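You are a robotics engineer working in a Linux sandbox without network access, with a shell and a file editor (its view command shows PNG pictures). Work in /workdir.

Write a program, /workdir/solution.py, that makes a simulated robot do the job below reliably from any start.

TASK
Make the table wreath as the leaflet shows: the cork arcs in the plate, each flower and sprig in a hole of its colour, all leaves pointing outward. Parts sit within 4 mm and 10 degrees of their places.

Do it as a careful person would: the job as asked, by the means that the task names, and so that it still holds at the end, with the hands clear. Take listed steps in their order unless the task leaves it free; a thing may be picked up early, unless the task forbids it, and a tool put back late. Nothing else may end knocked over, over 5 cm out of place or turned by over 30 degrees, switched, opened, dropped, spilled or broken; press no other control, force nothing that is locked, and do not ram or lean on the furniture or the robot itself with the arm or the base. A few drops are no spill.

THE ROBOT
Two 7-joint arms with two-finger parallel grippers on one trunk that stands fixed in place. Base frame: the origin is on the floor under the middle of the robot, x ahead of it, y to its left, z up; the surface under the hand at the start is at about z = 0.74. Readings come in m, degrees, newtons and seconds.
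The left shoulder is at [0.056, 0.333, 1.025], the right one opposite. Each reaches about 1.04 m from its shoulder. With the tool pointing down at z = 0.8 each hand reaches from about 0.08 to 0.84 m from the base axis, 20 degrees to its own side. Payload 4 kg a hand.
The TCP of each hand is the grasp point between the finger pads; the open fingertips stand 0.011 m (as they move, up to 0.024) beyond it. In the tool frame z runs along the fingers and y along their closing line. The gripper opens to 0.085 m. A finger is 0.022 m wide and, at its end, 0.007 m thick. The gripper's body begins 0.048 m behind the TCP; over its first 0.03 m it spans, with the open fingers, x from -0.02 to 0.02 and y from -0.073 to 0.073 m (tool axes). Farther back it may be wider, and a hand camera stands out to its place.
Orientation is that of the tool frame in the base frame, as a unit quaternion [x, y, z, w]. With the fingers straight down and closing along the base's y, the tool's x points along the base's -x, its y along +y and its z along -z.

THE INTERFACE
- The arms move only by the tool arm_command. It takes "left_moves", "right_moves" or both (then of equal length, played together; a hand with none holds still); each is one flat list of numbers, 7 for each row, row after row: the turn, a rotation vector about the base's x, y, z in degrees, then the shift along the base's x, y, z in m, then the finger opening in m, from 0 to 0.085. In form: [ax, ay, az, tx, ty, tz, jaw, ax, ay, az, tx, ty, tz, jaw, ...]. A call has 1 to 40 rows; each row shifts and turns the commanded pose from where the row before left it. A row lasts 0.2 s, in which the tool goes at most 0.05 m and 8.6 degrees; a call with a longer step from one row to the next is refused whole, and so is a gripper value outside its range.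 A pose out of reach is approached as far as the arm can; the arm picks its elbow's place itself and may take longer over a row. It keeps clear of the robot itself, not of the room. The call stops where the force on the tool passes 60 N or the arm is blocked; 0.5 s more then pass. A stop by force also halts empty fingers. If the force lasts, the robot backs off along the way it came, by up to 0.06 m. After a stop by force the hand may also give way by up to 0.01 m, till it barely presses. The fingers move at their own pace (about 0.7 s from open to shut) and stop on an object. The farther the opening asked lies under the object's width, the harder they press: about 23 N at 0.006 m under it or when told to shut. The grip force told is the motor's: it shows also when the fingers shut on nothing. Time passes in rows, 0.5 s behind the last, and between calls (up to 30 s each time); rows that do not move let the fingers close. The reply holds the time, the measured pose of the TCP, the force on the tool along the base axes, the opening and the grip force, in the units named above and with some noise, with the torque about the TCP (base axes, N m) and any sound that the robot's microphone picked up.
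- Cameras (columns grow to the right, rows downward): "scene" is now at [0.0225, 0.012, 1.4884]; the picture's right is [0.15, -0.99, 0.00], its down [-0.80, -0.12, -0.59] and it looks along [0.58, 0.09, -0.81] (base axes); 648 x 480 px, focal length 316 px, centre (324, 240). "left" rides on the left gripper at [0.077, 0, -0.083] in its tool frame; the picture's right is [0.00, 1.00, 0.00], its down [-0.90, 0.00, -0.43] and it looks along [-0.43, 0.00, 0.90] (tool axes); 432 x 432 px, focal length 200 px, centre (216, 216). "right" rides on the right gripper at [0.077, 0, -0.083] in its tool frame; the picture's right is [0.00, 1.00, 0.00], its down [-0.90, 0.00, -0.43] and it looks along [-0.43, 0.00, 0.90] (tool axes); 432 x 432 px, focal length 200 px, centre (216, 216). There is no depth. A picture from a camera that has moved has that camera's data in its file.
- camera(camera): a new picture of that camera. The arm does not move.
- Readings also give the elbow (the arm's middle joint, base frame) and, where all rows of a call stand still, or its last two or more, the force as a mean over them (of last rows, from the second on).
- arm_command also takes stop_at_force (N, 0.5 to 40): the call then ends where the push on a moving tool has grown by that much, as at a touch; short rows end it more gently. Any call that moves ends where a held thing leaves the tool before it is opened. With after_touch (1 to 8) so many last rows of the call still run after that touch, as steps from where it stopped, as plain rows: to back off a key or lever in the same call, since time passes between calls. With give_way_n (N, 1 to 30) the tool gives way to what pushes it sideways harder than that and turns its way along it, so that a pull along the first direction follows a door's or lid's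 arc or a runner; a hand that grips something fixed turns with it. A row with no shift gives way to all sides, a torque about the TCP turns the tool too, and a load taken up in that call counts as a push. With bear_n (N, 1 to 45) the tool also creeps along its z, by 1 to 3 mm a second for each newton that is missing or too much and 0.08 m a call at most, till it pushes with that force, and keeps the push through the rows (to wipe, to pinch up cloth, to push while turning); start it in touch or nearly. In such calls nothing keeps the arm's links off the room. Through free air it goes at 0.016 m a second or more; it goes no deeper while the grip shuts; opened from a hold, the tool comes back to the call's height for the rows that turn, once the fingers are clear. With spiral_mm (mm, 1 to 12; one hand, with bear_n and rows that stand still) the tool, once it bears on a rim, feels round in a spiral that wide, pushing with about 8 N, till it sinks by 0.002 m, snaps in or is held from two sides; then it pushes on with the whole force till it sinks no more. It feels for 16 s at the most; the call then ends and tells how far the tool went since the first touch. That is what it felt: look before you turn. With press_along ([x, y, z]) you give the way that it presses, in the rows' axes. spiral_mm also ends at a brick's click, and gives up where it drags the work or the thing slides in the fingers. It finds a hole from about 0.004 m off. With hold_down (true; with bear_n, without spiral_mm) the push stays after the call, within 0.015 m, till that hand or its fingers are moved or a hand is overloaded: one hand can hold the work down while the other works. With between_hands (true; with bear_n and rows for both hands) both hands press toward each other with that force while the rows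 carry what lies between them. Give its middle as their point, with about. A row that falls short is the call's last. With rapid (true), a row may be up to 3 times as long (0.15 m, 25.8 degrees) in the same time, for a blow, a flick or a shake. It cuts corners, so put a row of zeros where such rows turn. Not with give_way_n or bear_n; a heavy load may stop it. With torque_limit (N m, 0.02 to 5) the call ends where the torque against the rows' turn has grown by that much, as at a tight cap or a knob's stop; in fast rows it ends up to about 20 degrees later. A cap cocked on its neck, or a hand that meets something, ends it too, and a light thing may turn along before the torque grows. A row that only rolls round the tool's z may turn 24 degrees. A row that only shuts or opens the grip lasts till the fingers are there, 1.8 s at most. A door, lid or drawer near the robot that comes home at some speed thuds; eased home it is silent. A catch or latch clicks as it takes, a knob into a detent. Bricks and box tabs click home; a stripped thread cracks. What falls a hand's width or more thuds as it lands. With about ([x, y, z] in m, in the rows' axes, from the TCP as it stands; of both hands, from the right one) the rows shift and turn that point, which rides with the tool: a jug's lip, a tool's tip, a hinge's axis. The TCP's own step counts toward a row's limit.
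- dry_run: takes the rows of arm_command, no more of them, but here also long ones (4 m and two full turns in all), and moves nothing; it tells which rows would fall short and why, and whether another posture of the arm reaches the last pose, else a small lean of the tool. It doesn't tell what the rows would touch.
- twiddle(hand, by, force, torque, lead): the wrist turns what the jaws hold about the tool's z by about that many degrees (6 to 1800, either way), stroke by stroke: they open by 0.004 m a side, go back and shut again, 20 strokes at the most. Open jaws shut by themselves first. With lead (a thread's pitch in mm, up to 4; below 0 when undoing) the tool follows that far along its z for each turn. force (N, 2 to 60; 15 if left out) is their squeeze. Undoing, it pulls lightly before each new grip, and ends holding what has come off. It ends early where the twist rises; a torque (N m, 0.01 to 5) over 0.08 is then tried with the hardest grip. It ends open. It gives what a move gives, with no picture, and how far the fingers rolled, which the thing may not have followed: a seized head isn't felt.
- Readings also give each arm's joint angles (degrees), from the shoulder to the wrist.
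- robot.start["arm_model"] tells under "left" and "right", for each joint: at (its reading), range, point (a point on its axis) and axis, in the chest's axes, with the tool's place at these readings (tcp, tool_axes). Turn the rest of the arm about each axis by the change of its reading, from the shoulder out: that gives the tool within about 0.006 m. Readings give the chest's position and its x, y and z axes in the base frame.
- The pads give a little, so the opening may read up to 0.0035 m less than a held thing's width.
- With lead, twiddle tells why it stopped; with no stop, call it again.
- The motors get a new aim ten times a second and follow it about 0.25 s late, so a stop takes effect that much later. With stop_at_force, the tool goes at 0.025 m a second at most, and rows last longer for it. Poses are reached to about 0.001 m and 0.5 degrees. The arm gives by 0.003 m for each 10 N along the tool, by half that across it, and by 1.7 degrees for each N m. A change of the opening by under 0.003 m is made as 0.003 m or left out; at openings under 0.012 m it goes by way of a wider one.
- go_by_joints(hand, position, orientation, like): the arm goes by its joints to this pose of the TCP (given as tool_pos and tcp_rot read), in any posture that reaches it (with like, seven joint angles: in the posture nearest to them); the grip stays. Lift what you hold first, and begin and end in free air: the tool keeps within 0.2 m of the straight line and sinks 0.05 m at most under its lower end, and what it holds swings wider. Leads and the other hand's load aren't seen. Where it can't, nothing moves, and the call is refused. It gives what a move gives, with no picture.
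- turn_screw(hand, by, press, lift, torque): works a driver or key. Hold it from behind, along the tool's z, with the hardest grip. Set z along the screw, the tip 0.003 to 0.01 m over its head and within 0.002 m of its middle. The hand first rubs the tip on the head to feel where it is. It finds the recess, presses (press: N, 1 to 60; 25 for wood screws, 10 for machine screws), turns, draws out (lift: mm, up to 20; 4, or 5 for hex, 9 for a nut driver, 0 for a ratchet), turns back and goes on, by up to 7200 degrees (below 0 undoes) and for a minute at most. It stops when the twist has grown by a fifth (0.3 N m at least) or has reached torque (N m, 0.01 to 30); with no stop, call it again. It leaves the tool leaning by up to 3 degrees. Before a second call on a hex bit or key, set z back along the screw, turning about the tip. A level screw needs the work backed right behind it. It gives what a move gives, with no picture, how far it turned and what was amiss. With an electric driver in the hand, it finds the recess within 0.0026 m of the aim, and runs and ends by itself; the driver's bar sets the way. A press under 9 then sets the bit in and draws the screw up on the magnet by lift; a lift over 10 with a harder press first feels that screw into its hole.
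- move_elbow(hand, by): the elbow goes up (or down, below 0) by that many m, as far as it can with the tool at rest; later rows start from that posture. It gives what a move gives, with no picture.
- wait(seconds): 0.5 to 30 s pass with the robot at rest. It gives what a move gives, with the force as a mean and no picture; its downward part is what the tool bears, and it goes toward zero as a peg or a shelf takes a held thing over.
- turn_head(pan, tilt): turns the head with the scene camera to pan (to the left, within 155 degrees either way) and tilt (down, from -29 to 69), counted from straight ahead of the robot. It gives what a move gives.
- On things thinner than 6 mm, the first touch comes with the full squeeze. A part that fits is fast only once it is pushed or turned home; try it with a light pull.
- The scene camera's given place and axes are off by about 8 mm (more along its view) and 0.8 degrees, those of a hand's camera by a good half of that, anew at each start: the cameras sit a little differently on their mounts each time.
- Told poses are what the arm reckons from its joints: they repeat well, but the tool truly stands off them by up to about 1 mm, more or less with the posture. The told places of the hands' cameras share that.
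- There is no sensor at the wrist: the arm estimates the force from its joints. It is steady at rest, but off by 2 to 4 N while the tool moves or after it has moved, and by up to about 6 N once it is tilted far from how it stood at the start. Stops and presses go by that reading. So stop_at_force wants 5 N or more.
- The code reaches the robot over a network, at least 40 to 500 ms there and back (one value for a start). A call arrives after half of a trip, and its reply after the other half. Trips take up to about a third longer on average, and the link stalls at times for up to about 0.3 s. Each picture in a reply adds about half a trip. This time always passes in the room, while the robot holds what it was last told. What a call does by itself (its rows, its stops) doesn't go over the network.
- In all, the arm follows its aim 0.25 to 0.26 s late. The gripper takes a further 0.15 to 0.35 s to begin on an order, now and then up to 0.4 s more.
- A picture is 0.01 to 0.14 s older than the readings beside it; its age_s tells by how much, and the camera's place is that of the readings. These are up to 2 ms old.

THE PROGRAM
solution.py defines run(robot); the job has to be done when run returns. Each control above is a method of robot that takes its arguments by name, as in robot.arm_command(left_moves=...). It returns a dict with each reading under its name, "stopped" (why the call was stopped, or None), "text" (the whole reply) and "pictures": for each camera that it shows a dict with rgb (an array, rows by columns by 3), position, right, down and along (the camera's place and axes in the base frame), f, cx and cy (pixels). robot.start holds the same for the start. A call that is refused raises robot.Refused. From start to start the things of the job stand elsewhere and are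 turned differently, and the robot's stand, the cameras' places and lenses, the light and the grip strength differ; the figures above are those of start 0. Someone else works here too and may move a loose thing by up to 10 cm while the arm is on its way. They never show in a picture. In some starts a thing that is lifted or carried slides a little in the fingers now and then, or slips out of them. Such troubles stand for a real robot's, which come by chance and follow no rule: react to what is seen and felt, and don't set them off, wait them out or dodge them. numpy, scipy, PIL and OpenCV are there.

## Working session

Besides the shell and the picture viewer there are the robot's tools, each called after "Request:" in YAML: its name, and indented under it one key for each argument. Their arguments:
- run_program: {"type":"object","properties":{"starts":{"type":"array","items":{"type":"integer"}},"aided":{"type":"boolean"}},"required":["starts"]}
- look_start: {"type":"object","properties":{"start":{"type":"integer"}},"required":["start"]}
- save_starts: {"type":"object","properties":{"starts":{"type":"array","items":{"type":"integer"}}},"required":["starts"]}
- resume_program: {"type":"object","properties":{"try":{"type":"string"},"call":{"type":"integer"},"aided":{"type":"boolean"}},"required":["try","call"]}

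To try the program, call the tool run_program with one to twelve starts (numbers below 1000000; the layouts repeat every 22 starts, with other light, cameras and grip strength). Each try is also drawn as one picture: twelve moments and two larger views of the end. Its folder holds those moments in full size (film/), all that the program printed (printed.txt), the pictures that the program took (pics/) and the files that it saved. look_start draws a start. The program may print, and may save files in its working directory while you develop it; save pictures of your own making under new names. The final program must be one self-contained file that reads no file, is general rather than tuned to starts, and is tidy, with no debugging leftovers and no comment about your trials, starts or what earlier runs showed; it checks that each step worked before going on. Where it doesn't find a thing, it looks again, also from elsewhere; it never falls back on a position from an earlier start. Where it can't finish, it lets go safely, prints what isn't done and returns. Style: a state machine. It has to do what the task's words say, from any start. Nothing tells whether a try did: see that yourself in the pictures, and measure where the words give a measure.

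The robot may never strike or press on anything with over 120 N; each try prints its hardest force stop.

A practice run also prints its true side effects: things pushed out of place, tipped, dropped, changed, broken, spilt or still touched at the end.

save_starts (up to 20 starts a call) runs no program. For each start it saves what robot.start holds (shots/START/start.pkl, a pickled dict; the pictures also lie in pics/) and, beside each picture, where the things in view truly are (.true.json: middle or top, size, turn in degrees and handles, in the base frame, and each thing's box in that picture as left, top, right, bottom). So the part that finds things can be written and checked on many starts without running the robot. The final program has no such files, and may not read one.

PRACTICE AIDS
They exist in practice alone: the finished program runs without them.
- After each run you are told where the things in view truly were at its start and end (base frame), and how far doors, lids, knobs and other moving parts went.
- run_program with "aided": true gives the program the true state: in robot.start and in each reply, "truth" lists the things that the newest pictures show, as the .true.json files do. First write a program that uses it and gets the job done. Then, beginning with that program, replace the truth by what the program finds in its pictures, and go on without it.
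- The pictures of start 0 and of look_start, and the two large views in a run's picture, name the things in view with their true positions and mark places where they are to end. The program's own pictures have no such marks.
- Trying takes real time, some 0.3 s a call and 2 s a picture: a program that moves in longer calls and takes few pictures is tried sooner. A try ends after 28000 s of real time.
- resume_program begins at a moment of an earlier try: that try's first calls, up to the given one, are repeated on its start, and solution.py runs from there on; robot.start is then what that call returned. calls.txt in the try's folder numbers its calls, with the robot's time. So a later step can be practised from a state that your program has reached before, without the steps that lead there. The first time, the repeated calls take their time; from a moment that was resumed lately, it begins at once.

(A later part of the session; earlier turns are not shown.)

```bash
cd /workdir && cat src/z_job.py
```

```text
# ---------------------------------------------------------------- the job

# Where each hand looks in a survey: x, y outward from the plate, and the view's azimuth (outward) and elevation.
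SURVEY = ((0.70, 0.12, 0, 60), (0.76, 0.36, 30, 58), (0.56, 0.45, 60, 66), (0.52, 0.24, 110, 66),
          (0.36, 0.38, 150, 72), (0.48, 0.26, 200, 66), (0.34, 0.08, 240, 72))
# How each hand looks at the wreath: azimuth, elevation and distance.
MEASURING_VIEWS = ((220, 68, 0.26), (140, 76, 0.17), (60, 66, 0.24), (-30, 56, 0.18), (-90, 28, 0.24))
REVIEWING_VIEWS = ((60, 68, 0.24), (150, 72, 0.24), (230, 68, 0.24))
# Where an arc is aimed, try by try, in its own frame: outward it has more room between the dividers.
ARC_AIMS = MM * np.array([(1.0, 0, 0), (1.3, 1.7, 0), (1.3, -1.7, 0), (2.3, 0, 0), (-0.4, 0, 0)])
STEM_AIMS = np.array([0 * X, *(1.4 * MM * heading(np.arange(0, 720, 144.0)))])
MOST_TRIES = 8  # with one hold on a thing
MOST_SETBACKS = 60


class Job:
    """The state machine.  Each state is a method that does one step, checks it and returns the next state."""

    def __init__(self, robot):
        self.rig, self.bench = Rig(robot), Bench()
        self.pilot = Pilot(self.bench)
        self.planner = Planner(self.rig, self.bench, self.pilot)
        self.hands = list(self.rig.hands.values())
        self.held, self.slot, self.own_view = None, None, None
        self.surveys, self.setbacks, self.tries_with_held = 0, 0, 0
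        self.survey_due, self.wreath_measured = True, False
        self.reviewed, self.adjustments, self.awry = set(), Counter(), []
        self.trouble_spots = []

    def run(self):
        state = self.choose
        while state:
            _state(self, state)  # DEV
            try:
                state = state()
            except (Setback, self.rig.robot.Refused, np.linalg.LinAlgError) as setback:
                print(f"{state.__name__}: {setback}")
                self.setbacks += 1
                state = None if state == self.finish else self.recover if self.setbacks < MOST_SETBACKS else self.finish
        self.report()

    # ---- helpers

    def take_turn(self, hand):
        self.pilot.rest(hand.other)
        return hand

    def hold(self, held):
        self.held = held
        for hand in self.hands:
            hand.load = np.zeros((0, 4))
        if held:
            held.hand.load = moved_balls(held.pose, held.kind.balls if held.kind else arc_balls())

    @staticmethod
    def grips(hand, grasp):
        """Whether the hand holds a thing by that grasp; a light grip that has slackened is made good first."""
        if grasp.light and hand.force < 0.7 * LIGHT_GRIP:
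            hand.squeeze(grasp.width)
        return hand.force > 4 and 0.35 * grasp.width < hand.opening < grasp.width + 5 * MM

    def check_hold(self):
        if not self.grips(self.held.hand, self.held.grasp):
            raise Setback("the thing has left the fingers")

    def troubles_at(self, place):
        return sum(length((place - spot)[:2]) < 0.035 for spot in self.trouble_spots)

    def least_gap(self, place):
        """The room that the fingers must have there: less each time that taking a thing has failed."""
        return MM * (0.5 - 1.5 * min(self.troubles_at(place) - 1, 4))

    def wait_over(self, move):
        self.take_turn(move.hand).grip(move.grasp.wide)
        try:
            self.pilot.travel(move.hand, move.posture)
        except Setback:
            self.planner.failed.append(move)
            raise
        return self.pilot.look(move.hand)

    def close_on(self, move, target):
        """Brings the open fingers round a thing and shuts them; draws back where that goes wrong."""
        hand, grasp = move.hand, move.grasp
        if hand.line(drawn_back(target, 0.035), step=0.025) and hand.line(target, step=5 * MM, stop_at_force=9):
            hand.settle(target, 0.6 * MM)
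            if grasp.light:
                hand.squeeze(grasp.width)
            else:
                hand.grip(0)
            print("  gripped", grasp.family, hand.opening, hand.force, np.round(difference(hand.tool, target)[0] / MM, 1))  # DEV
            if self.grips(hand, grasp):
                return
            hand.grip(max(grasp.wide, hand.opening + 6 * MM))
        self.planner.failed.append(move)
        self.pilot.rise(hand, 0.035)
        raise Setback(f"the fingers did not get round the {grasp.family}")

    def let_go(self, spare=8 * MM, back=0.03):
        hand = self.held.hand
        hand.grip(hand.opening + spare)
        self.hold(None)
        self.pilot.rise(hand, back)

    @staticmethod
    def press_down(hand, target, beyond):
        """Lowers the hand gently to the target and a little beyond; tells how far over it something bore it."""
        hand.line(shifted(target, -beyond * Z), step=1.5 * MM, stop_at_force=6)
        return hand.tool[2, 3] - target[2, 3]

    def views_of_wreath(self, hands, angles):
        views = []
        for hand in hands:
            self.take_turn(hand)
            views += [self.pilot.look_along(hand, self.bench.plate[:3, 3], distance, elevation, hand.side * azimuth)
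                      for azimuth, elevation, distance in angles]
        for view in views:
            view.blank(self.bench.leaflet)
        return views

    def spot_from_afar(self):
        """Roughly where the plate is, by the head's camera, which looks round if need be."""
        pan, tilt = self.rig.readings["head pan, tilt"]
        for aside in (0, 25, -25):
            if aside:
                self.rig.readings = self.rig.robot.turn_head(pan=pan + aside, tilt=tilt)
            view = self.rig.look("scene")
            plate = spot_plate([view])
            if plate is not None:
                return view, plate
        raise Setback("no plate in sight")

    def find_plate_again(self, hand):
        """Locates the plate afresh with a free hand, after it has not been where it was."""
        self.take_turn(hand)
        self.pilot.rest(hand)
        plate = self.spot_from_afar()[1]
        self.bench.locate_plate(self.pilot.look_round(hand, plate, 0.25, 70, 3))

    # ---- states

    def choose(self):
        """Picks the next step in the leaflet's order."""
        bench = self.bench
        if self.survey_due:
            return self.survey
        if len(bench.seated_arcs) < 4:
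            return self.fetch_arc
        if not self.wreath_measured:
            return self.measure_wreath
        for kind in KINDS:
            if bench.free_holes(kind):
                return self.fetch_part
            if kind not in self.reviewed and kind is not ROSE:
                return self.review
        return self.finish

    def survey(self):
        """Looks over the whole table, each time from somewhat other places."""
        bench, pilot, first = self.bench, self.pilot, not self.rig.sightings
        for hand in self.hands:
            pilot.rest(hand)
        scene, plate = self.spot_from_afar()
        if first and (leaflet := find_leaflet([scene], plate)) is not None:
            bench.leaflet = leaflet_balls(leaflet)
        shift = 0.04 * heading(137.5 * self.surveys) * min(self.surveys, 1)
        self.surveys += 1
        views = []
        for hand in self.hands:
            self.take_turn(hand)
            views += [pilot.look_along(hand, shift + (x, plate[1] + hand.side * y, TABLE), 0.35, elevation,
                                       hand.side * azimuth) for x, y, azimuth, elevation in SURVEY]
        if first:
            self.rig.calibrate(views, TABLE + ARC_HEIGHT)
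        if (leaflet := find_leaflet(views, plate)) is not None:
            bench.leaflet = leaflet_balls(leaflet)
        for view in views:
            view.blank(bench.leaflet)
        bench.racks = find_racks(views) or bench.racks
        bench.locate_plate(views)
        bench.locate_arcs(views)
        bench.draw_relief()
        bench.locate_parts(views, np.array([np.mean(SEARCH_X), bench.plate[1, 3], TABLE]), (0.4, 0.59))
        bench.find_leads(views)
        print("  survey", bench.plate[:2, 3], bearing(bench.plate[:3, 0]), len(bench.loose_arcs), len(bench.racks), [sum(p.kind is k for p in bench.loose_parts) for k in KINDS])  # DEV
        self.survey_due = False
        return self.choose

    def fetch_arc(self):
        bench, planner = self.bench, self.planner
        if not bench.loose_arcs:
            self.survey_due = True
            raise Setback("no loose arc is known")
        far_first = sorted(range(4), key=lambda slot: -apply(bench.slot(slot), ARC_MIDDLE)[0])
        slots = [slot for slot in far_first[:2 if len(bench.seated_arcs) < 2 else 4] if slot not in bench.seated_arcs]
        topmost = max(bench.loose_arcs, key=lambda arc: apply(arc, ARC_MIDDLE)[2])
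        arc, self.slot, move = planner.arc_move([topmost] if aloft(topmost) else bench.loose_arcs, slots,
                                                MM * (0.5 - min(self.setbacks, 5)))
        hand = self.take_turn(move.hand)
        views = self.pilot.look_round(hand, apply(arc, ARC_MIDDLE), 0.18, 62, 3)
        closer = fit_loose_arc(views, arc) if aloft(arc) else None
        if not aloft(arc):
            for view in views:
                view.block(apply(bench.plate, PLATE_RADIUS * heading(np.arange(0, 360, 15.0))))
            self.rig.calibrate(views, TABLE + ARC_HEIGHT)
        print("  mount", hand.name, (self.rig.mounts[hand.name][:3, 3] / MM).round(1), "aloft" * aloft(arc), closer is not None and ((apply(closer, HOLES) - apply(arc, HOLES)) / MM).round(1).ravel())  # DEV
        seen = refit_arc([self.wait_over(move)], arc if closer is None else closer)
        bench.loose_arcs = [other for other in bench.loose_arcs if other is not arc]
        if seen is None or not same_arc(seen, arc, 6 * MM):
            self.survey_due = True
            raise Setback("the arc is not where it was")
        self.survey_due = True
        self.close_on(move, seen @ move.grasp.tool)
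        self.survey_due, self.tries_with_held = False, 0
        self.hold(Held(hand, None, move.grasp, inverse(hand.tool) @ seen))
        bench.draw_relief()
        self.pilot.rise(hand)
        self.check_hold()
        return self.seat_arc

    def look_at_held_arc(self):
        """Fits the held arc anew; gives the picture, with the arc marked as hiding what is behind it."""
        held, tool = self.held, self.held.hand.tool
        self.check_hold()
        view = self.pilot.look(held.hand)
        arc = fit_held_arc(view, tool @ held.pose, tool)
        if arc is None:
            raise Setback("the held arc's rings don't show")
        self.hold(held._replace(pose=inverse(tool) @ arc))
        print("  arc in hand", np.round(difference(held.pose, self.held.pose)[0] / MM, 1), difference(held.pose, self.held.pose)[1].round(1))  # DEV
        for piece in apply(arc, ARC_PIECES):
            view.block(piece)
        return view

    def seat_arc(self):
        """Measures the held arc and the plate in one picture, and lowers the arc into its quarter."""
        bench, hand, before = self.bench, self.take_turn(self.held.hand), self.bench.plate
        aside = min(self.tries_with_held, 1) * (0.03 * heading(137.5 * self.tries_with_held) + 0.02 * Z)
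        hovers = [bench.slot(self.slot) @ pose(aside + (x, 0, 0.076)) for x in (-0.07, -0.05, -0.09)]
        self.pilot.go(hand, np.array(hovers) @ inverse(self.held.pose), np.array([0, 3, 3]))
        view = self.look_at_held_arc()
        try:
            bench.locate_plate([view])
        except Setback:
            self.find_plate_again(hand.other)
            raise
        if length(difference(before, bench.plate)[0]) > 0.01:
            raise Setback("the plate was not where it had been")
        hand.line(shifted(bench.slot(self.slot) @ inverse(self.held.pose), 0.05 * Z))
        for aim in ARC_AIMS:
            target = bench.slot(self.slot) @ pose(aim) @ inverse(self.held.pose)
            if not hand.line(shifted(target, 0.012 * Z), step=5 * MM, stop_at_force=9):
                self.tries_with_held = MOST_TRIES
                raise Setback("the way down into the quarter is not free")
            hand.settle(shifted(target, 0.012 * Z))
            over = self.press_down(hand, target, 2 * MM)
            print("  arc over", round(over / MM, 1), self.rig.readings["stopped"])  # DEV
            if over < 2 * MM:
                self.let_go()
                return self.check_arc
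            hand.line(shifted(target, 0.016 * Z))
            self.look_at_held_arc()
        raise Setback("the arc does not go into its place")

    def check_arc(self):
        bench, slot = self.bench, self.bench.slot(self.slot)
        hand = min(self.hands, key=lambda one: length(one.tool[:3, 3] - slot[:3, 3]))
        hand.grip(OPEN)
        self.survey_due = True
        arc = refit_arc([self.pilot.look(hand)], slot)
        print("  arc seated", None if arc is None else (apply(inverse(slot) @ arc, HOLES[[0, 3]]) - HOLES[[0, 3]])[:, :2].ravel().round(4) / MM)  # DEV
        if arc is None or not bench.sits_in(arc, self.slot):
            raise Setback("the arc does not sit in its place")
        self.survey_due = False
        bench.seated_arcs[self.slot] = arc
        bench.draw_relief()
        return self.choose

    def measure_wreath(self):
        """Measures the holes with both hands, which also ties the hands' calibrations together."""
        bench = self.bench
        views = self.views_of_wreath(self.hands, MEASURING_VIEWS)
        self.rig.calibrate(views, CORK_TOP)
        bench.locate_plate(views)
        arcs = {slot: refit_arc(views, arc) for slot, arc in bench.seated_arcs.items()}
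        bench.seated_arcs = {slot: arc for slot, arc in arcs.items() if arc is not None}
        print("  wreath", bench.plate[:2, 3], bearing(bench.plate[:3, 0]), [(hand.joint_offsets.round(2), (self.rig.mounts[hand.name][:3, 3] / MM).round(1)) for hand in self.hands])  # DEV
        if len(bench.seated_arcs) < 4:
            self.survey_due = True
            raise Setback("an arc is not in its place")
        bench.draw_relief()
        self.wreath_measured = True
        return self.choose

    def fetch_part(self):
        bench, kind = self.bench, next(kind for kind in KINDS if self.bench.free_holes(kind))
        known = [part for part in bench.loose_parts if part.kind is kind]
        if not known:
            known = [lead for lead in bench.leads if lead.kind is kind][:1]
            bench.leads = [lead for lead in bench.leads if not any(lead is other for other in known)]
        if not known:
            self.survey_due = True
            raise Setback(f"no loose {kind.name} is known")
        wanted = min(known, key=lambda part: self.troubles_at(part.middle) + length(part.middle - bench.plate[:3, 3]))
        looks = 2 + min(self.troubles_at(wanted.middle), 1)
        self.trouble_spots.append(wanted.middle)
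        views = self.pilot.look_round(self.take_turn(self.planner.hand_for(wanted.middle)), wanted.centre, 0.16, 55, looks)
        bench.locate_parts(views, wanted.middle, (0.05, 0.05))
        near = [part for part in bench.loose_parts if part.kind is kind and length(part.middle - wanted.middle) < 0.05]
        if not near:
            raise Setback(f"the {kind.name} is not where it was")
        part = min(near, key=lambda part: length(part.middle - wanted.middle))
        move = self.planner.part_move(part, self.least_gap(wanted.middle))
        last = Silhouette(self.wait_over(move), kind, part.middle)
        seen = Fitter([last] + silhouettes_of(views, kind, part.middle), bench).refine(part.pose)
        fit = Fitter([last], bench).judge(seen)
        print("  part", kind.name, part.middle.round(4), round(part.tilt), np.round(fit[1:], 2), np.round(difference(part.pose, seen)[0] / MM, 1), difference(part.pose, seen)[1].round(1))  # DEV
        _show("part", [last] + silhouettes_of(views, kind, part.middle), seen)  # DEV
        if fit.seen < max(0.3, 1.25 * fit.missed) or length(Part(kind, seen).balls - part.balls).max() > 7 * MM:
            raise Setback(f"the {kind.name} does not lie as it seemed to")
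        self.close_on(move, seen @ move.grasp.tool)
        bench.loose_parts = [other for other in bench.loose_parts if other is not part]
        self.hold(Held(move.hand, kind, move.grasp, inverse(move.hand.tool) @ seen))
        self.tries_with_held = 0
        self.pilot.rise(move.hand)
        self.check_hold()
        self.trouble_spots = [spot for spot in self.trouble_spots if length(spot - wanted.middle) > 0.02]
        return self.carry

    def carry(self):
        """Decides what to do with the thing in the hand."""
        self.check_hold()
        self.tries_with_held += 1 if self.held.kind else 2
        if self.tries_with_held > MOST_TRIES:
            return self.put_down
        if not self.held.kind:
            return self.seat_arc
        return self.inspect if self.planner.planting(self.held) else self.hand_over

    def refit_held(self, sights):
        """Fits the held part anew to views, out of which the other parts are taken first."""
        held = self.held
        for view, _ in sights:
            for part in [*self.bench.loose_parts, *self.bench.planted.values()]:
                if part.kind.leafy or part.kind is held.kind:
                    view.blank(part.balls)
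        _held(self, sights)  # DEV
        self.hold(held._replace(pose=fit_held_part(sights, held.kind, held.pose, held.grasp)))

    def hand_over(self):
        giver, kind = self.take_turn(self.held.hand), self.held.kind
        posture, spun, move = self.planner.handover(self.held)
        self.hold(self.held._replace(pose=spun))
        taker = move.hand
        self.pilot.travel(giver, posture)
        self.check_hold()
        taker.grip(move.grasp.wide)
        self.pilot.travel(taker, move.posture)
        self.refit_held([(self.rig.look(hand.name), giver.tool) for hand in (taker, giver)])
        if length(moved_balls(spun, kind.balls) - giver.load).max() > 7 * MM:
            return self.carry
        part = giver.tool @ self.held.pose
        self.close_on(move, part @ move.grasp.tool)
        giver.grip(giver.opening + 0.011)
        self.hold(Held(taker, kind, move.grasp, inverse(taker.tool) @ part))
        giver.line(drawn_back(giver.aim, 0.04), drawn_back(giver.aim, 0.1), step=0.02)
        return self.carry

    def inspect(self):
        """Has the other hand look at the stem from three sides, to know how the part sits in the fingers."""
        held, station = self.held, self.planner.station + 0.04 * Z
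        hand, watcher = held.hand, held.hand.other
        seat = self.planner.planting(held)[1]
        yaws = np.arange(-180, 180, 15)
        stands = [pose(station - held.kind.middle, turn(Z, yaw) @ seat[:3, :3]) @ inverse(held.pose) for yaw in yaws]
        if length(hand.tool[:3, 3] - station) > 0.1:
            self.take_turn(hand)
            if self.tries_with_held > 2:
                self.pilot.go(hand, stands, np.abs(np.abs(yaws) - 180) / 60)
        self.pilot.aim_camera(watcher, station - 0.02 * Z, 0.18 + 0.02 * (self.tries_with_held % 3 == 0), 0,
                              lambda azimuth: abs(wrap(azimuth + watcher.side * 95)) / 15)
        sights, taken = [], []
        for liked in (180, 90, 0):
            crowding = sum(np.maximum(90 - np.abs(wrap(yaws - yaw)), 0) / 5 for yaw in taken)
            taken.append(yaws[self.pilot.go(hand, stands, np.abs(np.abs(yaws) - liked) / 60 + crowding)])
            sights.append((self.rig.look(watcher.name), hand.tool))
        print("  yaws", taken)  # DEV
        self.check_hold()
        self.own_view = self.rig.look(hand.name)
        self.refit_held(sights + [(self.own_view, hand.tool)])
        return self.plant if self.planner.planting(self.held) else self.carry

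    def slide_since(self, earlier, view):
        return picture_shift(earlier, view, Part(self.held.kind, self.held.hand.tool @ self.held.pose))

    def plant(self):
        bench, held, hand = self.bench, self.held, self.take_turn(self.held.hand)
        hole, seat = self.planner.planting(held)
        target = seat @ inverse(held.pose)
        hover = shifted(target, (HOVER + HOLE_DEPTH) * Z)
        self.pilot.go(hand, [hover])
        self.check_hold()
        view = self.rig.look(hand.name)
        if self.slide_since(self.own_view, view) > 1.0 * MM:
            raise Setback(f"the {held.kind.name} has slid in the fingers")
        offset = bench.hole_offset(view, hole)
        if offset is None:
            backward = -0.045 * heading(bearing(hover[:3, 0]) + np.array([0, -35, 35]))
            self.pilot.go(hand, [shifted(hover, back + 0.01 * Z) for back in backward], np.array([0, 3, 3]))
            offset = bench.hole_offset(self.rig.look(hand.name), hole)
            self.pilot.go(hand, [hover])
        if offset is None or length(offset) > 3.5 * MM:
            before = bench.mouth(hole)
            self.find_plate_again(hand.other)
            offset = bench.mouth(hole) - before
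            if length(offset) > 2 * MM:
                raise Setback("the plate was not where it had been")
            self.pilot.go(self.take_turn(hand), [hover])
        else:
            bench.shift_arc(hole[0], offset)
        for aim in STEM_AIMS:
            seated = shifted(target, offset + aim)
            hand.settle(shifted(seated, (HOLE_DEPTH + 4 * MM) * Z))
            over = self.press_down(hand, seated, 1.5 * MM)
            slide = self.slide_since(view, self.rig.look(hand.name))
            print("  over", round(over / MM, 1), self.rig.readings["stopped"], "slide", round(slide / MM, 1), "lateral", (difference(hand.tool, seated)[0] / MM).round(1), (aim / MM).round(1))  # DEV
            self.check_hold()
            if over < 12 * MM or slide > 1.0 * MM:
                break
            hand.line(shifted(seated, (HOLE_DEPTH + 5 * MM) * Z))
        if over > 12 * MM or slide > 3.5 * MM:
            raise Setback(f"the {held.kind.name} did not go into its hole")
        self.let_go()
        bench.planted[hole] = Part(held.kind, bench.seat(hole))
        self.slot = hole
        if over > 1.5 * MM:
            self.tamp(hand, hole)
        return self.check_planted

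    def tamp(self, hand, hole):
        """Presses a part home with the shut fingers."""
        top = self.bench.mouth(hole) + (self.bench.planted[hole].kind.height - HOLE_DEPTH + tip_reach(0)) * Z
        targets = [pose(top, turn(Z, yaw) @ DOWN) for yaw in range(0, 360, 30)]
        hand.grip(0)
        target = targets[self.pilot.go(hand, [shifted(T, 0.03 * Z) for T in targets])]
        hand.line(shifted(target, 0.016 * Z))
        over = self.press_down(hand, target, 3 * MM)
        print("  tamped", round(over / MM, 1))  # DEV
        self.pilot.rise(hand)

    def examine(self, views, hole):
        """The part in the hole as the views show it, or None where it is not there."""
        bench, kind = self.bench, self.bench.planted[hole].kind
        seat = bench.seat(hole)
        silhouettes = silhouettes_of(views, kind, apply(seat, kind.middle))
        if not silhouettes:
            return None
        guesses = [seat @ pose(axes=turn(Z, yaw)) for yaw in range(0, 360, 10 if kind.leafy else 360)]
        fit = Fitter(silhouettes, bench).best(guesses, 1)
        part = Part(kind, fit.pose)
        off = part.middle - apply(seat, kind.middle)
        if len(silhouettes) == 1:
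            off = np.cross(off, unit(silhouettes[0].view.eye - part.middle))
        print("  examine", hole, kind.name, np.round(fit[2:4], 2), (off / MM).round(1), round(wrap(bearing(part.pose[:3, 0]) - bearing(seat[:3, 0])), 1), round(part.tilt, 1), _truth(part.centre, bench))  # DEV
        _show("exam%d%d" % hole, silhouettes, fit.pose)  # DEV
        return part if fit.seen > 0.35 and fit.missed < 0.25 and length(off[:2]) < 7 * MM and off[2] < 0.014 else None

    def check_planted(self):
        hole, mouth = self.slot, self.bench.mouth(self.slot)
        hand = min(self.hands, key=lambda one: length(one.tool[:3, 3] - mouth))
        hand.grip(OPEN)
        if not (self.examine([self.pilot.look(hand)], hole)
                or self.examine(self.pilot.look_round(hand, mouth, 0.17, 62), hole)):
            self.survey_due = True
            raise Setback(f"the {self.bench.planted.pop(hole).kind.name} does not stand in its hole")
        return self.choose

    def review(self):
        """Looks at all that is planted, and lists what is missing, stands proud or is turned."""
        bench = self.bench
        views = self.views_of_wreath(self.hands, REVIEWING_VIEWS)
        bench.locate_plate(views)
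        final = not any(bench.free_holes(kind) for kind in KINDS)
        self.awry = []
        for hole in list(bench.planted):
            part = self.examine(views, hole)
            if part:
                bench.planted[hole] = part
                if bench.stands_proud(hole) or bench.twist(hole) > (6.5 if final else 4.5):
                    self.awry.append(hole)
            else:
                self.survey_due = True
                del bench.planted[hole]
        if any(self.adjustments[hole] < 2 for hole in self.awry):
            return self.adjust
        if not self.survey_due:
            self.reviewed.add(BUTTERCUP if final else SPRIG)
        return self.choose

    def adjust(self):
        """Presses home each part that stands proud, and turns each sprig whose leaf is off."""
        bench = self.bench
        for hole in [hole for hole in self.awry if self.adjustments[hole] < 2]:
            self.adjustments[hole] += 1
            if bench.stands_proud(hole):
                self.tamp(self.take_turn(self.planner.hand_for(bench.mouth(hole))), hole)
                continue
            move = self.planner.adjusting_move(hole)
            self.wait_over(move)
            self.close_on(move, move.target)
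            mouth, spin = bench.mouth(hole), bearing(bench.seat(hole)[:3, 0]) - bearing(bench.planted[hole].pose[:3, 0])
            move.hand.settle(flat_pose(mouth, spin) @ pose(-mouth) @ move.target)
            move.hand.grip(move.hand.opening + 8 * MM)
            self.pilot.rise(move.hand, 0.03)
            bench.planted[hole] = Part(SPRIG, bench.seat(hole))
        return self.choose

    def put_down(self):
        """Lays the held thing on the freest spot of the table beside the plate."""
        bench, hand = self.bench, self.take_turn(self.held.hand)
        spots = [bench.plate[:3, 3] + (dx, side * dy, TABLE - CORK_TOP)
                 for dx in (0, 0.05, 0.1) for dy in (0.18, 0.2) for side in (-1, 1)]
        targets, costs = [], []
        for spot, yaw in itertools.product(spots, range(0, 360, 45)):
            T = pose(spot, turn(Z, yaw) @ DOWN @ turn(Y, 0 if self.held.kind else -self.held.grasp.lean))
            load = moved_balls(T, hand.load)
            T = shifted(T, (FLIGHT + 5 * MM - min(headroom(T, hand.boxes), (load[:, 2] - load[:, 3]).min() - TABLE)) * Z)
            gaps = cKDTree(bench.obstacles(spot)[:, :2]).query(load[:, :2])[0] - load[:, 3]
            targets.append(T)
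            costs.append(200 * max(0.03 - gaps.min(), 0))
        self.pilot.go(hand, targets, np.array(costs))
        self.press_down(hand, shifted(hand.tool, -(FLIGHT + 4 * MM) * Z), 0.0)
        self.let_go(0.014)
        self.survey_due = True
        return self.choose

    def recover(self):
        """Gets the hands clear after a setback, and goes on with what is still held."""
        if self.held and not self.grips(self.held.hand, self.held.grasp):
            self.held.hand.grip(self.held.grasp.wide)
            self.hold(None)
            self.survey_due = True
        for hand in self.hands:
            self.pilot.rise(hand)
        return self.carry if self.held else self.choose

    def finish(self):
        if self.held:
            self.put_down()
        for hand in self.hands:
            self.pilot.rise(hand)
            self.pilot.rest(hand)

    def report(self):
        bench = self.bench
        missing = {"arc": 4 - len(bench.seated_arcs)}
        for kind in KINDS:
            missing[kind.name] = 4 * HOLE_COLOURS.count(kind.hole) - sum(p.kind is kind for p in bench.planted.values())
        undone = [f"{count} {name}(s) not in place" for name, count in missing.items() if count]
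        undone += [f"{len(self.awry)} part(s) awry"] if self.awry else []
        print("Not done: " + ", ".join(undone) if undone else "The wreath is made.")


def run(robot):
    Job(robot).run()
```

Request:
run_program:
  starts: [27,25,42,22,41,43]
  aided: true

```text
start 27: the program ran to its end; ended at 112 s after 39 calls; force stops 0; side effects: none; picture: runs/026_start27/film.png
truly, at the start (base frame, m): wreath plate middle [0.416, 0.132, 0.748], turned -90.0 degrees; cork arc middle [0.228, 0.133, 0.752], turned 91.0 degrees; cork arc middle [0.525, 0.309, 0.752], turned -1.0 degrees; cork arc middle [0.321, -0.074, 0.752], turned -169.0 degrees; cork arc middle [0.546, -0.061, 0.752], turned 177.0 degrees; paper rose middle [0.247, 0.504, 0.765], turned -177.0 degrees; paper buttercup middle [0.383, 0.506, 0.771], turned 114.0 degrees; paper buttercup middle [0.601, 0.448, 0.765], turned -157.0 degrees; paper rose middle [0.39, 0.334, 0.765], turned 29.0 degrees; paper buttercup middle [0.253, 0.578, 0.765], turned 164.0 degrees; paper rose middle [0.297, 0.353, 0.765], turned -160.0 degrees; paper rose middle [0.596, 0.556, 0.765], turned 1.0 degrees; paper buttercup middle [0.441, 0.581, 0.765], turned 88.0 degrees; leaf sprig middle [0.272, -0.15, 0.762], turned 14.0 degrees; leaf sprig middle [0.382, -0.295, 0.761], turned 74.0 degrees; leaf sprig middle [0.238, -0.274, 0.761], turned 91.0 degrees
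truly, at the end (base frame, m): wreath plate middle [0.416, 0.132, 0.748], turned -90.0 degrees; cork arc middle [0.228, 0.133, 0.752], turned 91.0 degrees; cork arc middle [0.525, 0.309, 0.752], turned -1.0 degrees; cork arc middle [0.321, -0.074, 0.752], turned -169.0 degrees; cork arc middle [0.546, -0.061, 0.752], turned 177.0 degrees; paper rose middle [0.247, 0.504, 0.765], turned -177.0 degrees; paper buttercup middle [0.383, 0.506, 0.771], turned 114.0 degrees; paper buttercup middle [0.601, 0.448, 0.765], turned -157.0 degrees; paper rose middle [0.39, 0.334, 0.765], turned 29.0 degrees; paper buttercup middle [0.253, 0.578, 0.765], turned 164.0 degrees; paper rose middle [0.297, 0.353, 0.765], turned -160.0 degrees; paper rose middle [0.596, 0.556, 0.765], turned 1.0 degrees; paper buttercup middle [0.441, 0.581, 0.765], turned 88.0 degrees; leaf sprig middle [0.272, -0.15, 0.762], turned 14.0 degrees; leaf sprig middle [0.382, -0.295, 0.761], turned 74.0 degrees; leaf sprig middle [0.238, -0.274, 0.761], turned 91.0 degrees
ound(1), "aloft" * aloft(arc), closer is not None and ((apply(closer, HOLES) - apply(arc, HOLES)) / MM).round(1).ravel())  # DEV
                                                                                   ~~~~~~~~^~~~~~~~~~~~
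TypeError: can't multiply sequence by non-int of type 'numpy.bool'
 real 115

start 25: the program ran to its end; ended at 112 s after 38 calls; force stops 0; side effects: none; picture: runs/026_start25/film.png
truly, at the start (base frame, m): wreath plate middle [0.533, -0.09, 0.748], turned 177.0 degrees; cork arc middle [0.383, 0.102, 0.752], turned -6.0 degrees; cork arc middle [0.587, 0.126, 0.752], turned 4.0 degrees; cork arc middle [0.375, -0.27, 0.752], turned -180.0 degrees; cork arc middle [0.565, -0.27, 0.752], turned -180.0 degrees; paper rose middle [0.339, 0.376, 0.765], turned 158.0 degrees; paper buttercup middle [0.289, 0.201, 0.765], turned -36.0 degrees; paper buttercup middle [0.658, 0.293, 0.765], turned 133.0 degrees; paper rose middle [0.417, 0.378, 0.765], turned 127.0 degrees; paper buttercup middle [0.677, 0.223, 0.765], turned -132.0 degrees; paper rose middle [0.536, 0.388, 0.765], turned 84.0 degrees; paper rose middle [0.752, 0.224, 0.765], turned 81.0 degrees; paper buttercup middle [0.59, 0.185, 0.753], turned 61.0 degrees; leaf sprig middle [0.288, -0.357, 0.761], turned -86.0 degrees; leaf sprig middle [0.382, -0.471, 0.768], turned -91.0 degrees; leaf sprig middle [0.263, -0.466, 0.745], turned 162.0 degrees
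truly, at the end (base frame, m): wreath plate middle [0.533, -0.09, 0.748], turned 177.0 degrees; cork arc middle [0.383, 0.102, 0.752], turned -6.0 degrees; cork arc middle [0.587, 0.126, 0.752], turned 4.0 degrees; cork arc middle [0.375, -0.27, 0.752], turned -180.0 degrees; cork arc middle [0.565, -0.27, 0.752], turned -180.0 degrees; paper rose middle [0.339, 0.376, 0.765], turned 158.0 degrees; paper buttercup middle [0.289, 0.201, 0.765], turned -36.0 degrees; paper buttercup middle [0.658, 0.293, 0.765], turned 133.0 degrees; paper rose middle [0.417, 0.378, 0.765], turned 127.0 degrees; paper buttercup middle [0.677, 0.223, 0.765], turned -132.0 degrees; paper rose middle [0.536, 0.388, 0.765], turned 84.0 degrees; paper rose middle [0.752, 0.224, 0.765], turned 81.0 degrees; paper buttercup middle [0.59, 0.185, 0.753], turned 61.0 degrees; leaf sprig middle [0.288, -0.357, 0.761], turned -86.0 degrees; leaf sprig middle [0.382, -0.471, 0.768], turned -91.0 degrees; leaf sprig middle [0.263, -0.466, 0.745], turned 162.0 degrees
ound(1), "aloft" * aloft(arc), closer is not None and ((apply(closer, HOLES) - apply(arc, HOLES)) / MM).round(1).ravel())  # DEV
                                                                                   ~~~~~~~~^~~~~~~~~~~~
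TypeError: can't multiply sequence by non-int of type 'numpy.bool'
 real 125

start 42: the program ran to its end; ended at 109 s after 39 calls; force stops 0; side effects: none; picture: runs/026_start42/film.png
truly, at the start (base frame, m): wreath plate middle [0.487, 0.034, 0.748], turned 176.0 degrees; cork arc middle [0.471, 0.225, 0.752], turned 3.0 degrees; cork arc middle [0.665, 0.22, 0.752], turned 0.0 degrees; cork arc middle [0.467, -0.164, 0.752], turned -173.0 degrees; cork arc middle [0.654, -0.158, 0.752], turned 170.0 degrees; paper rose middle [0.462, 0.485, 0.765], turned 159.0 degrees; paper buttercup middle [0.625, 0.464, 0.765], turned -17.0 degrees; paper buttercup middle [0.53, 0.489, 0.765], turned -67.0 degrees; paper rose middle [0.384, 0.402, 0.765], turned -55.0 degrees; paper buttercup middle [0.472, 0.282, 0.757], turned 7.0 degrees; paper rose middle [0.608, 0.334, 0.771], turned -90.0 degrees; paper rose middle [0.669, 0.005, 0.765], turned -48.0 degrees; paper buttercup middle [0.685, 0.299, 0.765], turned 139.0 degrees; leaf sprig middle [0.458, -0.413, 0.761], turned -171.0 degrees; leaf sprig middle [0.398, -0.327, 0.759], turned 170.0 degrees; leaf sprig middle [0.532, -0.276, 0.768], turned 90.0 degrees
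truly, at the end (base frame, m): wreath plate middle [0.487, 0.034, 0.748], turned 176.0 degrees; cork arc middle [0.471, 0.225, 0.752], turned 3.0 degrees; cork arc middle [0.665, 0.22, 0.752], turned 0.0 degrees; cork arc middle [0.467, -0.164, 0.752], turned -173.0 degrees; cork arc middle [0.654, -0.158, 0.752], turned 170.0 degrees; paper rose middle [0.462, 0.485, 0.765], turned 159.0 degrees; paper buttercup middle [0.625, 0.464, 0.765], turned -17.0 degrees; paper buttercup middle [0.53, 0.489, 0.765], turned -67.0 degrees; paper rose middle [0.384, 0.402, 0.765], turned -55.0 degrees; paper buttercup middle [0.472, 0.282, 0.757], turned 7.0 degrees; paper rose middle [0.608, 0.334, 0.771], turned -90.0 degrees; paper rose middle [0.669, 0.005, 0.765], turned -48.0 degrees; paper buttercup middle [0.685, 0.299, 0.765], turned 139.0 degrees; leaf sprig middle [0.458, -0.413, 0.761], turned -171.0 degrees; leaf sprig middle [0.398, -0.327, 0.759], turned 170.0 degrees; leaf sprig middle [0.532, -0.276, 0.768], turned 90.0 degrees
ound(1), "aloft" * aloft(arc), closer is not None and ((apply(closer, HOLES) - apply(arc, HOLES)) / MM).round(1).ravel())  # DEV
                                                                                   ~~~~~~~~^~~~~~~~~~~~
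TypeError: can't multiply sequence by non-int of type 'numpy.bool'
 real 122

start 22: the program ran to its end; ended at 118 s after 39 calls; force stops 0; side effects: none; picture: runs/026_start22/film.png
truly, at the start (base frame, m): wreath plate middle [0.475, 0.125, 0.748], turned -90.0 degrees; cork arc middle [0.352, 0.307, 0.752], turned 3.0 degrees; cork arc middle [0.534, 0.328, 0.752], turned 5.0 degrees; cork arc middle [0.367, -0.073, 0.752], turned -1.0 degrees; cork arc middle [0.572, -0.075, 0.752], turned 174.0 degrees; paper rose middle [0.35, 0.57, 0.765], turned -159.0 degrees; paper buttercup middle [0.294, 0.186, 0.765], turned -125.0 degrees; paper buttercup middle [0.666, 0.192, 0.765], turned -14.0 degrees; paper rose middle [0.624, 0.588, 0.765], turned 127.0 degrees; paper buttercup middle [0.673, 0.422, 0.765], turned -81.0 degrees; paper rose middle [0.448, 0.566, 0.765], turned 152.0 degrees; paper rose middle [0.748, 0.498, 0.765], turned -18.0 degrees; paper buttercup middle [0.402, 0.362, 0.758], turned 173.0 degrees; leaf sprig middle [0.307, -0.179, 0.762], turned 43.0 degrees; leaf sprig middle [0.308, 0.058, 0.761], turned 62.0 degrees; leaf sprig middle [0.43, -0.171, 0.768], turned 90.0 degrees
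truly, at the end (base frame, m): wreath plate middle [0.475, 0.125, 0.748], turned -90.0 degrees; cork arc middle [0.352, 0.307, 0.752], turned 3.0 degrees; cork arc middle [0.534, 0.328, 0.752], turned 5.0 degrees; cork arc middle [0.367, -0.073, 0.752], turned -1.0 degrees; cork arc middle [0.572, -0.075, 0.752], turned 174.0 degrees; paper rose middle [0.35, 0.57, 0.765], turned -159.0 degrees; paper buttercup middle [0.294, 0.186, 0.765], turned -125.0 degrees; paper buttercup middle [0.666, 0.192, 0.765], turned -14.0 degrees; paper rose middle [0.624, 0.588, 0.765], turned 127.0 degrees; paper buttercup middle [0.673, 0.422, 0.765], turned -81.0 degrees; paper rose middle [0.448, 0.566, 0.765], turned 152.0 degrees; paper buttercup middle [0.402, 0.362, 0.758], turned 173.0 degrees; leaf sprig middle [0.307, -0.179, 0.762], turned 43.0 degrees; leaf sprig middle [0.308, 0.058, 0.761], turned 62.0 degrees; leaf sprig middle [0.43, -0.171, 0.768], turned 90.0 degrees; leaf sprig middle [0.539, -0.297, 0.755], turned -142.0 degrees
ound(1), "aloft" * aloft(arc), closer is not None and ((apply(closer, HOLES) - apply(arc, HOLES)) / MM).round(1).ravel())  # DEV
                                                                                   ~~~~~~~~^~~~~~~~~~~~
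TypeError: can't multiply sequence by non-int of type 'numpy.bool'
 real 123

start 41: the program ran to its end; ended at 114 s after 39 calls; force stops 0; side effects: none; picture: runs/026_start41/film.png
truly, at the start (base frame, m): wreath plate middle [0.475, 0.125, 0.748], turned -90.0 degrees; cork arc middle [0.418, 0.333, 0.752], turned 155.0 degrees; cork arc middle [0.654, 0.24, 0.752], turned -87.0 degrees; cork arc middle [0.377, -0.066, 0.752], turned 180.0 degrees; cork arc middle [0.579, -0.073, 0.752], turned -175.0 degrees; paper rose middle [0.726, 0.475, 0.765], turned -7.0 degrees; paper buttercup middle [0.584, 0.589, 0.765], turned 163.0 degrees; paper buttercup middle [0.278, 0.411, 0.765], turned 111.0 degrees; paper rose middle [0.282, 0.239, 0.765], turned -136.0 degrees; paper buttercup middle [0.709, 0.415, 0.765], turned 102.0 degrees; paper rose middle [0.321, 0.574, 0.765], turned 167.0 degrees; paper rose middle [0.694, 0.573, 0.765], turned 133.0 degrees; paper buttercup middle [0.479, 0.603, 0.765], turned -32.0 degrees; leaf sprig middle [0.3, 0.014, 0.761], turned 35.0 degrees; leaf sprig middle [0.34, -0.347, 0.761], turned -12.0 degrees; leaf sprig middle [0.432, -0.176, 0.768], turned 90.0 degrees
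truly, at the end (base frame, m): wreath plate middle [0.475, 0.125, 0.748], turned -90.0 degrees; cork arc middle [0.418, 0.333, 0.752], turned 155.0 degrees; cork arc middle [0.654, 0.24, 0.752], turned -87.0 degrees; cork arc middle [0.377, -0.066, 0.752], turned 180.0 degrees; cork arc middle [0.579, -0.073, 0.752], turned -175.0 degrees; paper rose middle [0.726, 0.475, 0.765], turned -7.0 degrees; paper buttercup middle [0.584, 0.589, 0.765], turned 163.0 degrees; paper buttercup middle [0.278, 0.411, 0.765], turned 111.0 degrees; paper rose middle [0.282, 0.239, 0.765], turned -136.0 degrees; paper buttercup middle [0.709, 0.415, 0.765], turned 102.0 degrees; paper rose middle [0.321, 0.574, 0.765], turned 167.0 degrees; paper rose middle [0.694, 0.573, 0.765], turned 133.0 degrees; paper buttercup middle [0.479, 0.603, 0.765], turned -32.0 degrees; leaf sprig middle [0.3, 0.014, 0.761], turned 35.0 degrees; leaf sprig middle [0.34, -0.347, 0.761], turned -12.0 degrees; leaf sprig middle [0.432, -0.176, 0.768], turned 90.0 degrees
ound(1), "aloft" * aloft(arc), closer is not None and ((apply(closer, HOLES) - apply(arc, HOLES)) / MM).round(1).ravel())  # DEV
                                                                                   ~~~~~~~~^~~~~~~~~~~~
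TypeError: can't multiply sequence by non-int of type 'numpy.bool'
 real 130

start 43: the program ran to its end; ended at 99 s after 38 calls; force stops 0; side effects: none; picture: runs/026_start43/film.png
truly, at the start (base frame, m): wreath plate middle [0.544, -0.027, 0.748], turned -98.0 degrees; cork arc middle [0.471, 0.17, 0.752], turned 0.0 degrees; cork arc middle [0.651, 0.163, 0.752], turned -3.0 degrees; cork arc middle [0.475, -0.22, 0.752], turned -180.0 degrees; cork arc middle [0.684, -0.22, 0.752], turned -178.0 degrees; paper rose middle [0.544, 0.424, 0.765], turned 17.0 degrees; paper buttercup middle [0.509, 0.223, 0.763], turned -167.0 degrees; paper buttercup middle [0.668, 0.418, 0.765], turned 148.0 degrees; paper rose middle [0.395, 0.32, 0.765], turned 131.0 degrees; paper buttercup middle [0.609, 0.241, 0.765], turned 62.0 degrees; paper rose middle [0.833, 0.331, 0.765], turned 108.0 degrees; paper rose middle [0.407, 0.432, 0.765], turned -133.0 degrees; paper buttercup middle [0.743, 0.242, 0.765], turned -49.0 degrees; leaf sprig middle [0.387, -0.295, 0.761], turned -100.0 degrees; leaf sprig middle [0.427, -0.494, 0.761], turned -49.0 degrees; leaf sprig middle [0.532, -0.326, 0.768], turned 90.0 degrees
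truly, at the end (base frame, m): wreath plate middle [0.544, -0.027, 0.748], turned -98.0 degrees; cork arc middle [0.471, 0.17, 0.752], turned 0.0 degrees; cork arc middle [0.651, 0.163, 0.752], turned -3.0 degrees; cork arc middle [0.475, -0.22, 0.752], turned -180.0 degrees; cork arc middle [0.684, -0.22, 0.752], turned -178.0 degrees; paper rose middle [0.544, 0.424, 0.765], turned 17.0 degrees; paper buttercup middle [0.509, 0.223, 0.763], turned -167.0 degrees; paper buttercup middle [0.668, 0.418, 0.765], turned 148.0 degrees; paper rose middle [0.395, 0.32, 0.765], turned 131.0 degrees; paper buttercup middle [0.609, 0.241, 0.765], turned 62.0 degrees; paper rose middle [0.833, 0.331, 0.765], turned 108.0 degrees; paper rose middle [0.407, 0.432, 0.765], turned -133.0 degrees; paper buttercup middle [0.743, 0.242, 0.765], turned -49.0 degrees; leaf sprig middle [0.387, -0.295, 0.761], turned -100.0 degrees; leaf sprig middle [0.427, -0.494, 0.761], turned -49.0 degrees; leaf sprig middle [0.532, -0.326, 0.768], turned 90.0 degrees
ound(1), "aloft" * aloft(arc), closer is not None and ((apply(closer, HOLES) - apply(arc, HOLES)) / MM).round(1).ravel())  # DEV
                                                                                   ~~~~~~~~^~~~~~~~~~~~
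TypeError: can't multiply sequence by non-int of type 'numpy.bool'
 real 111
```

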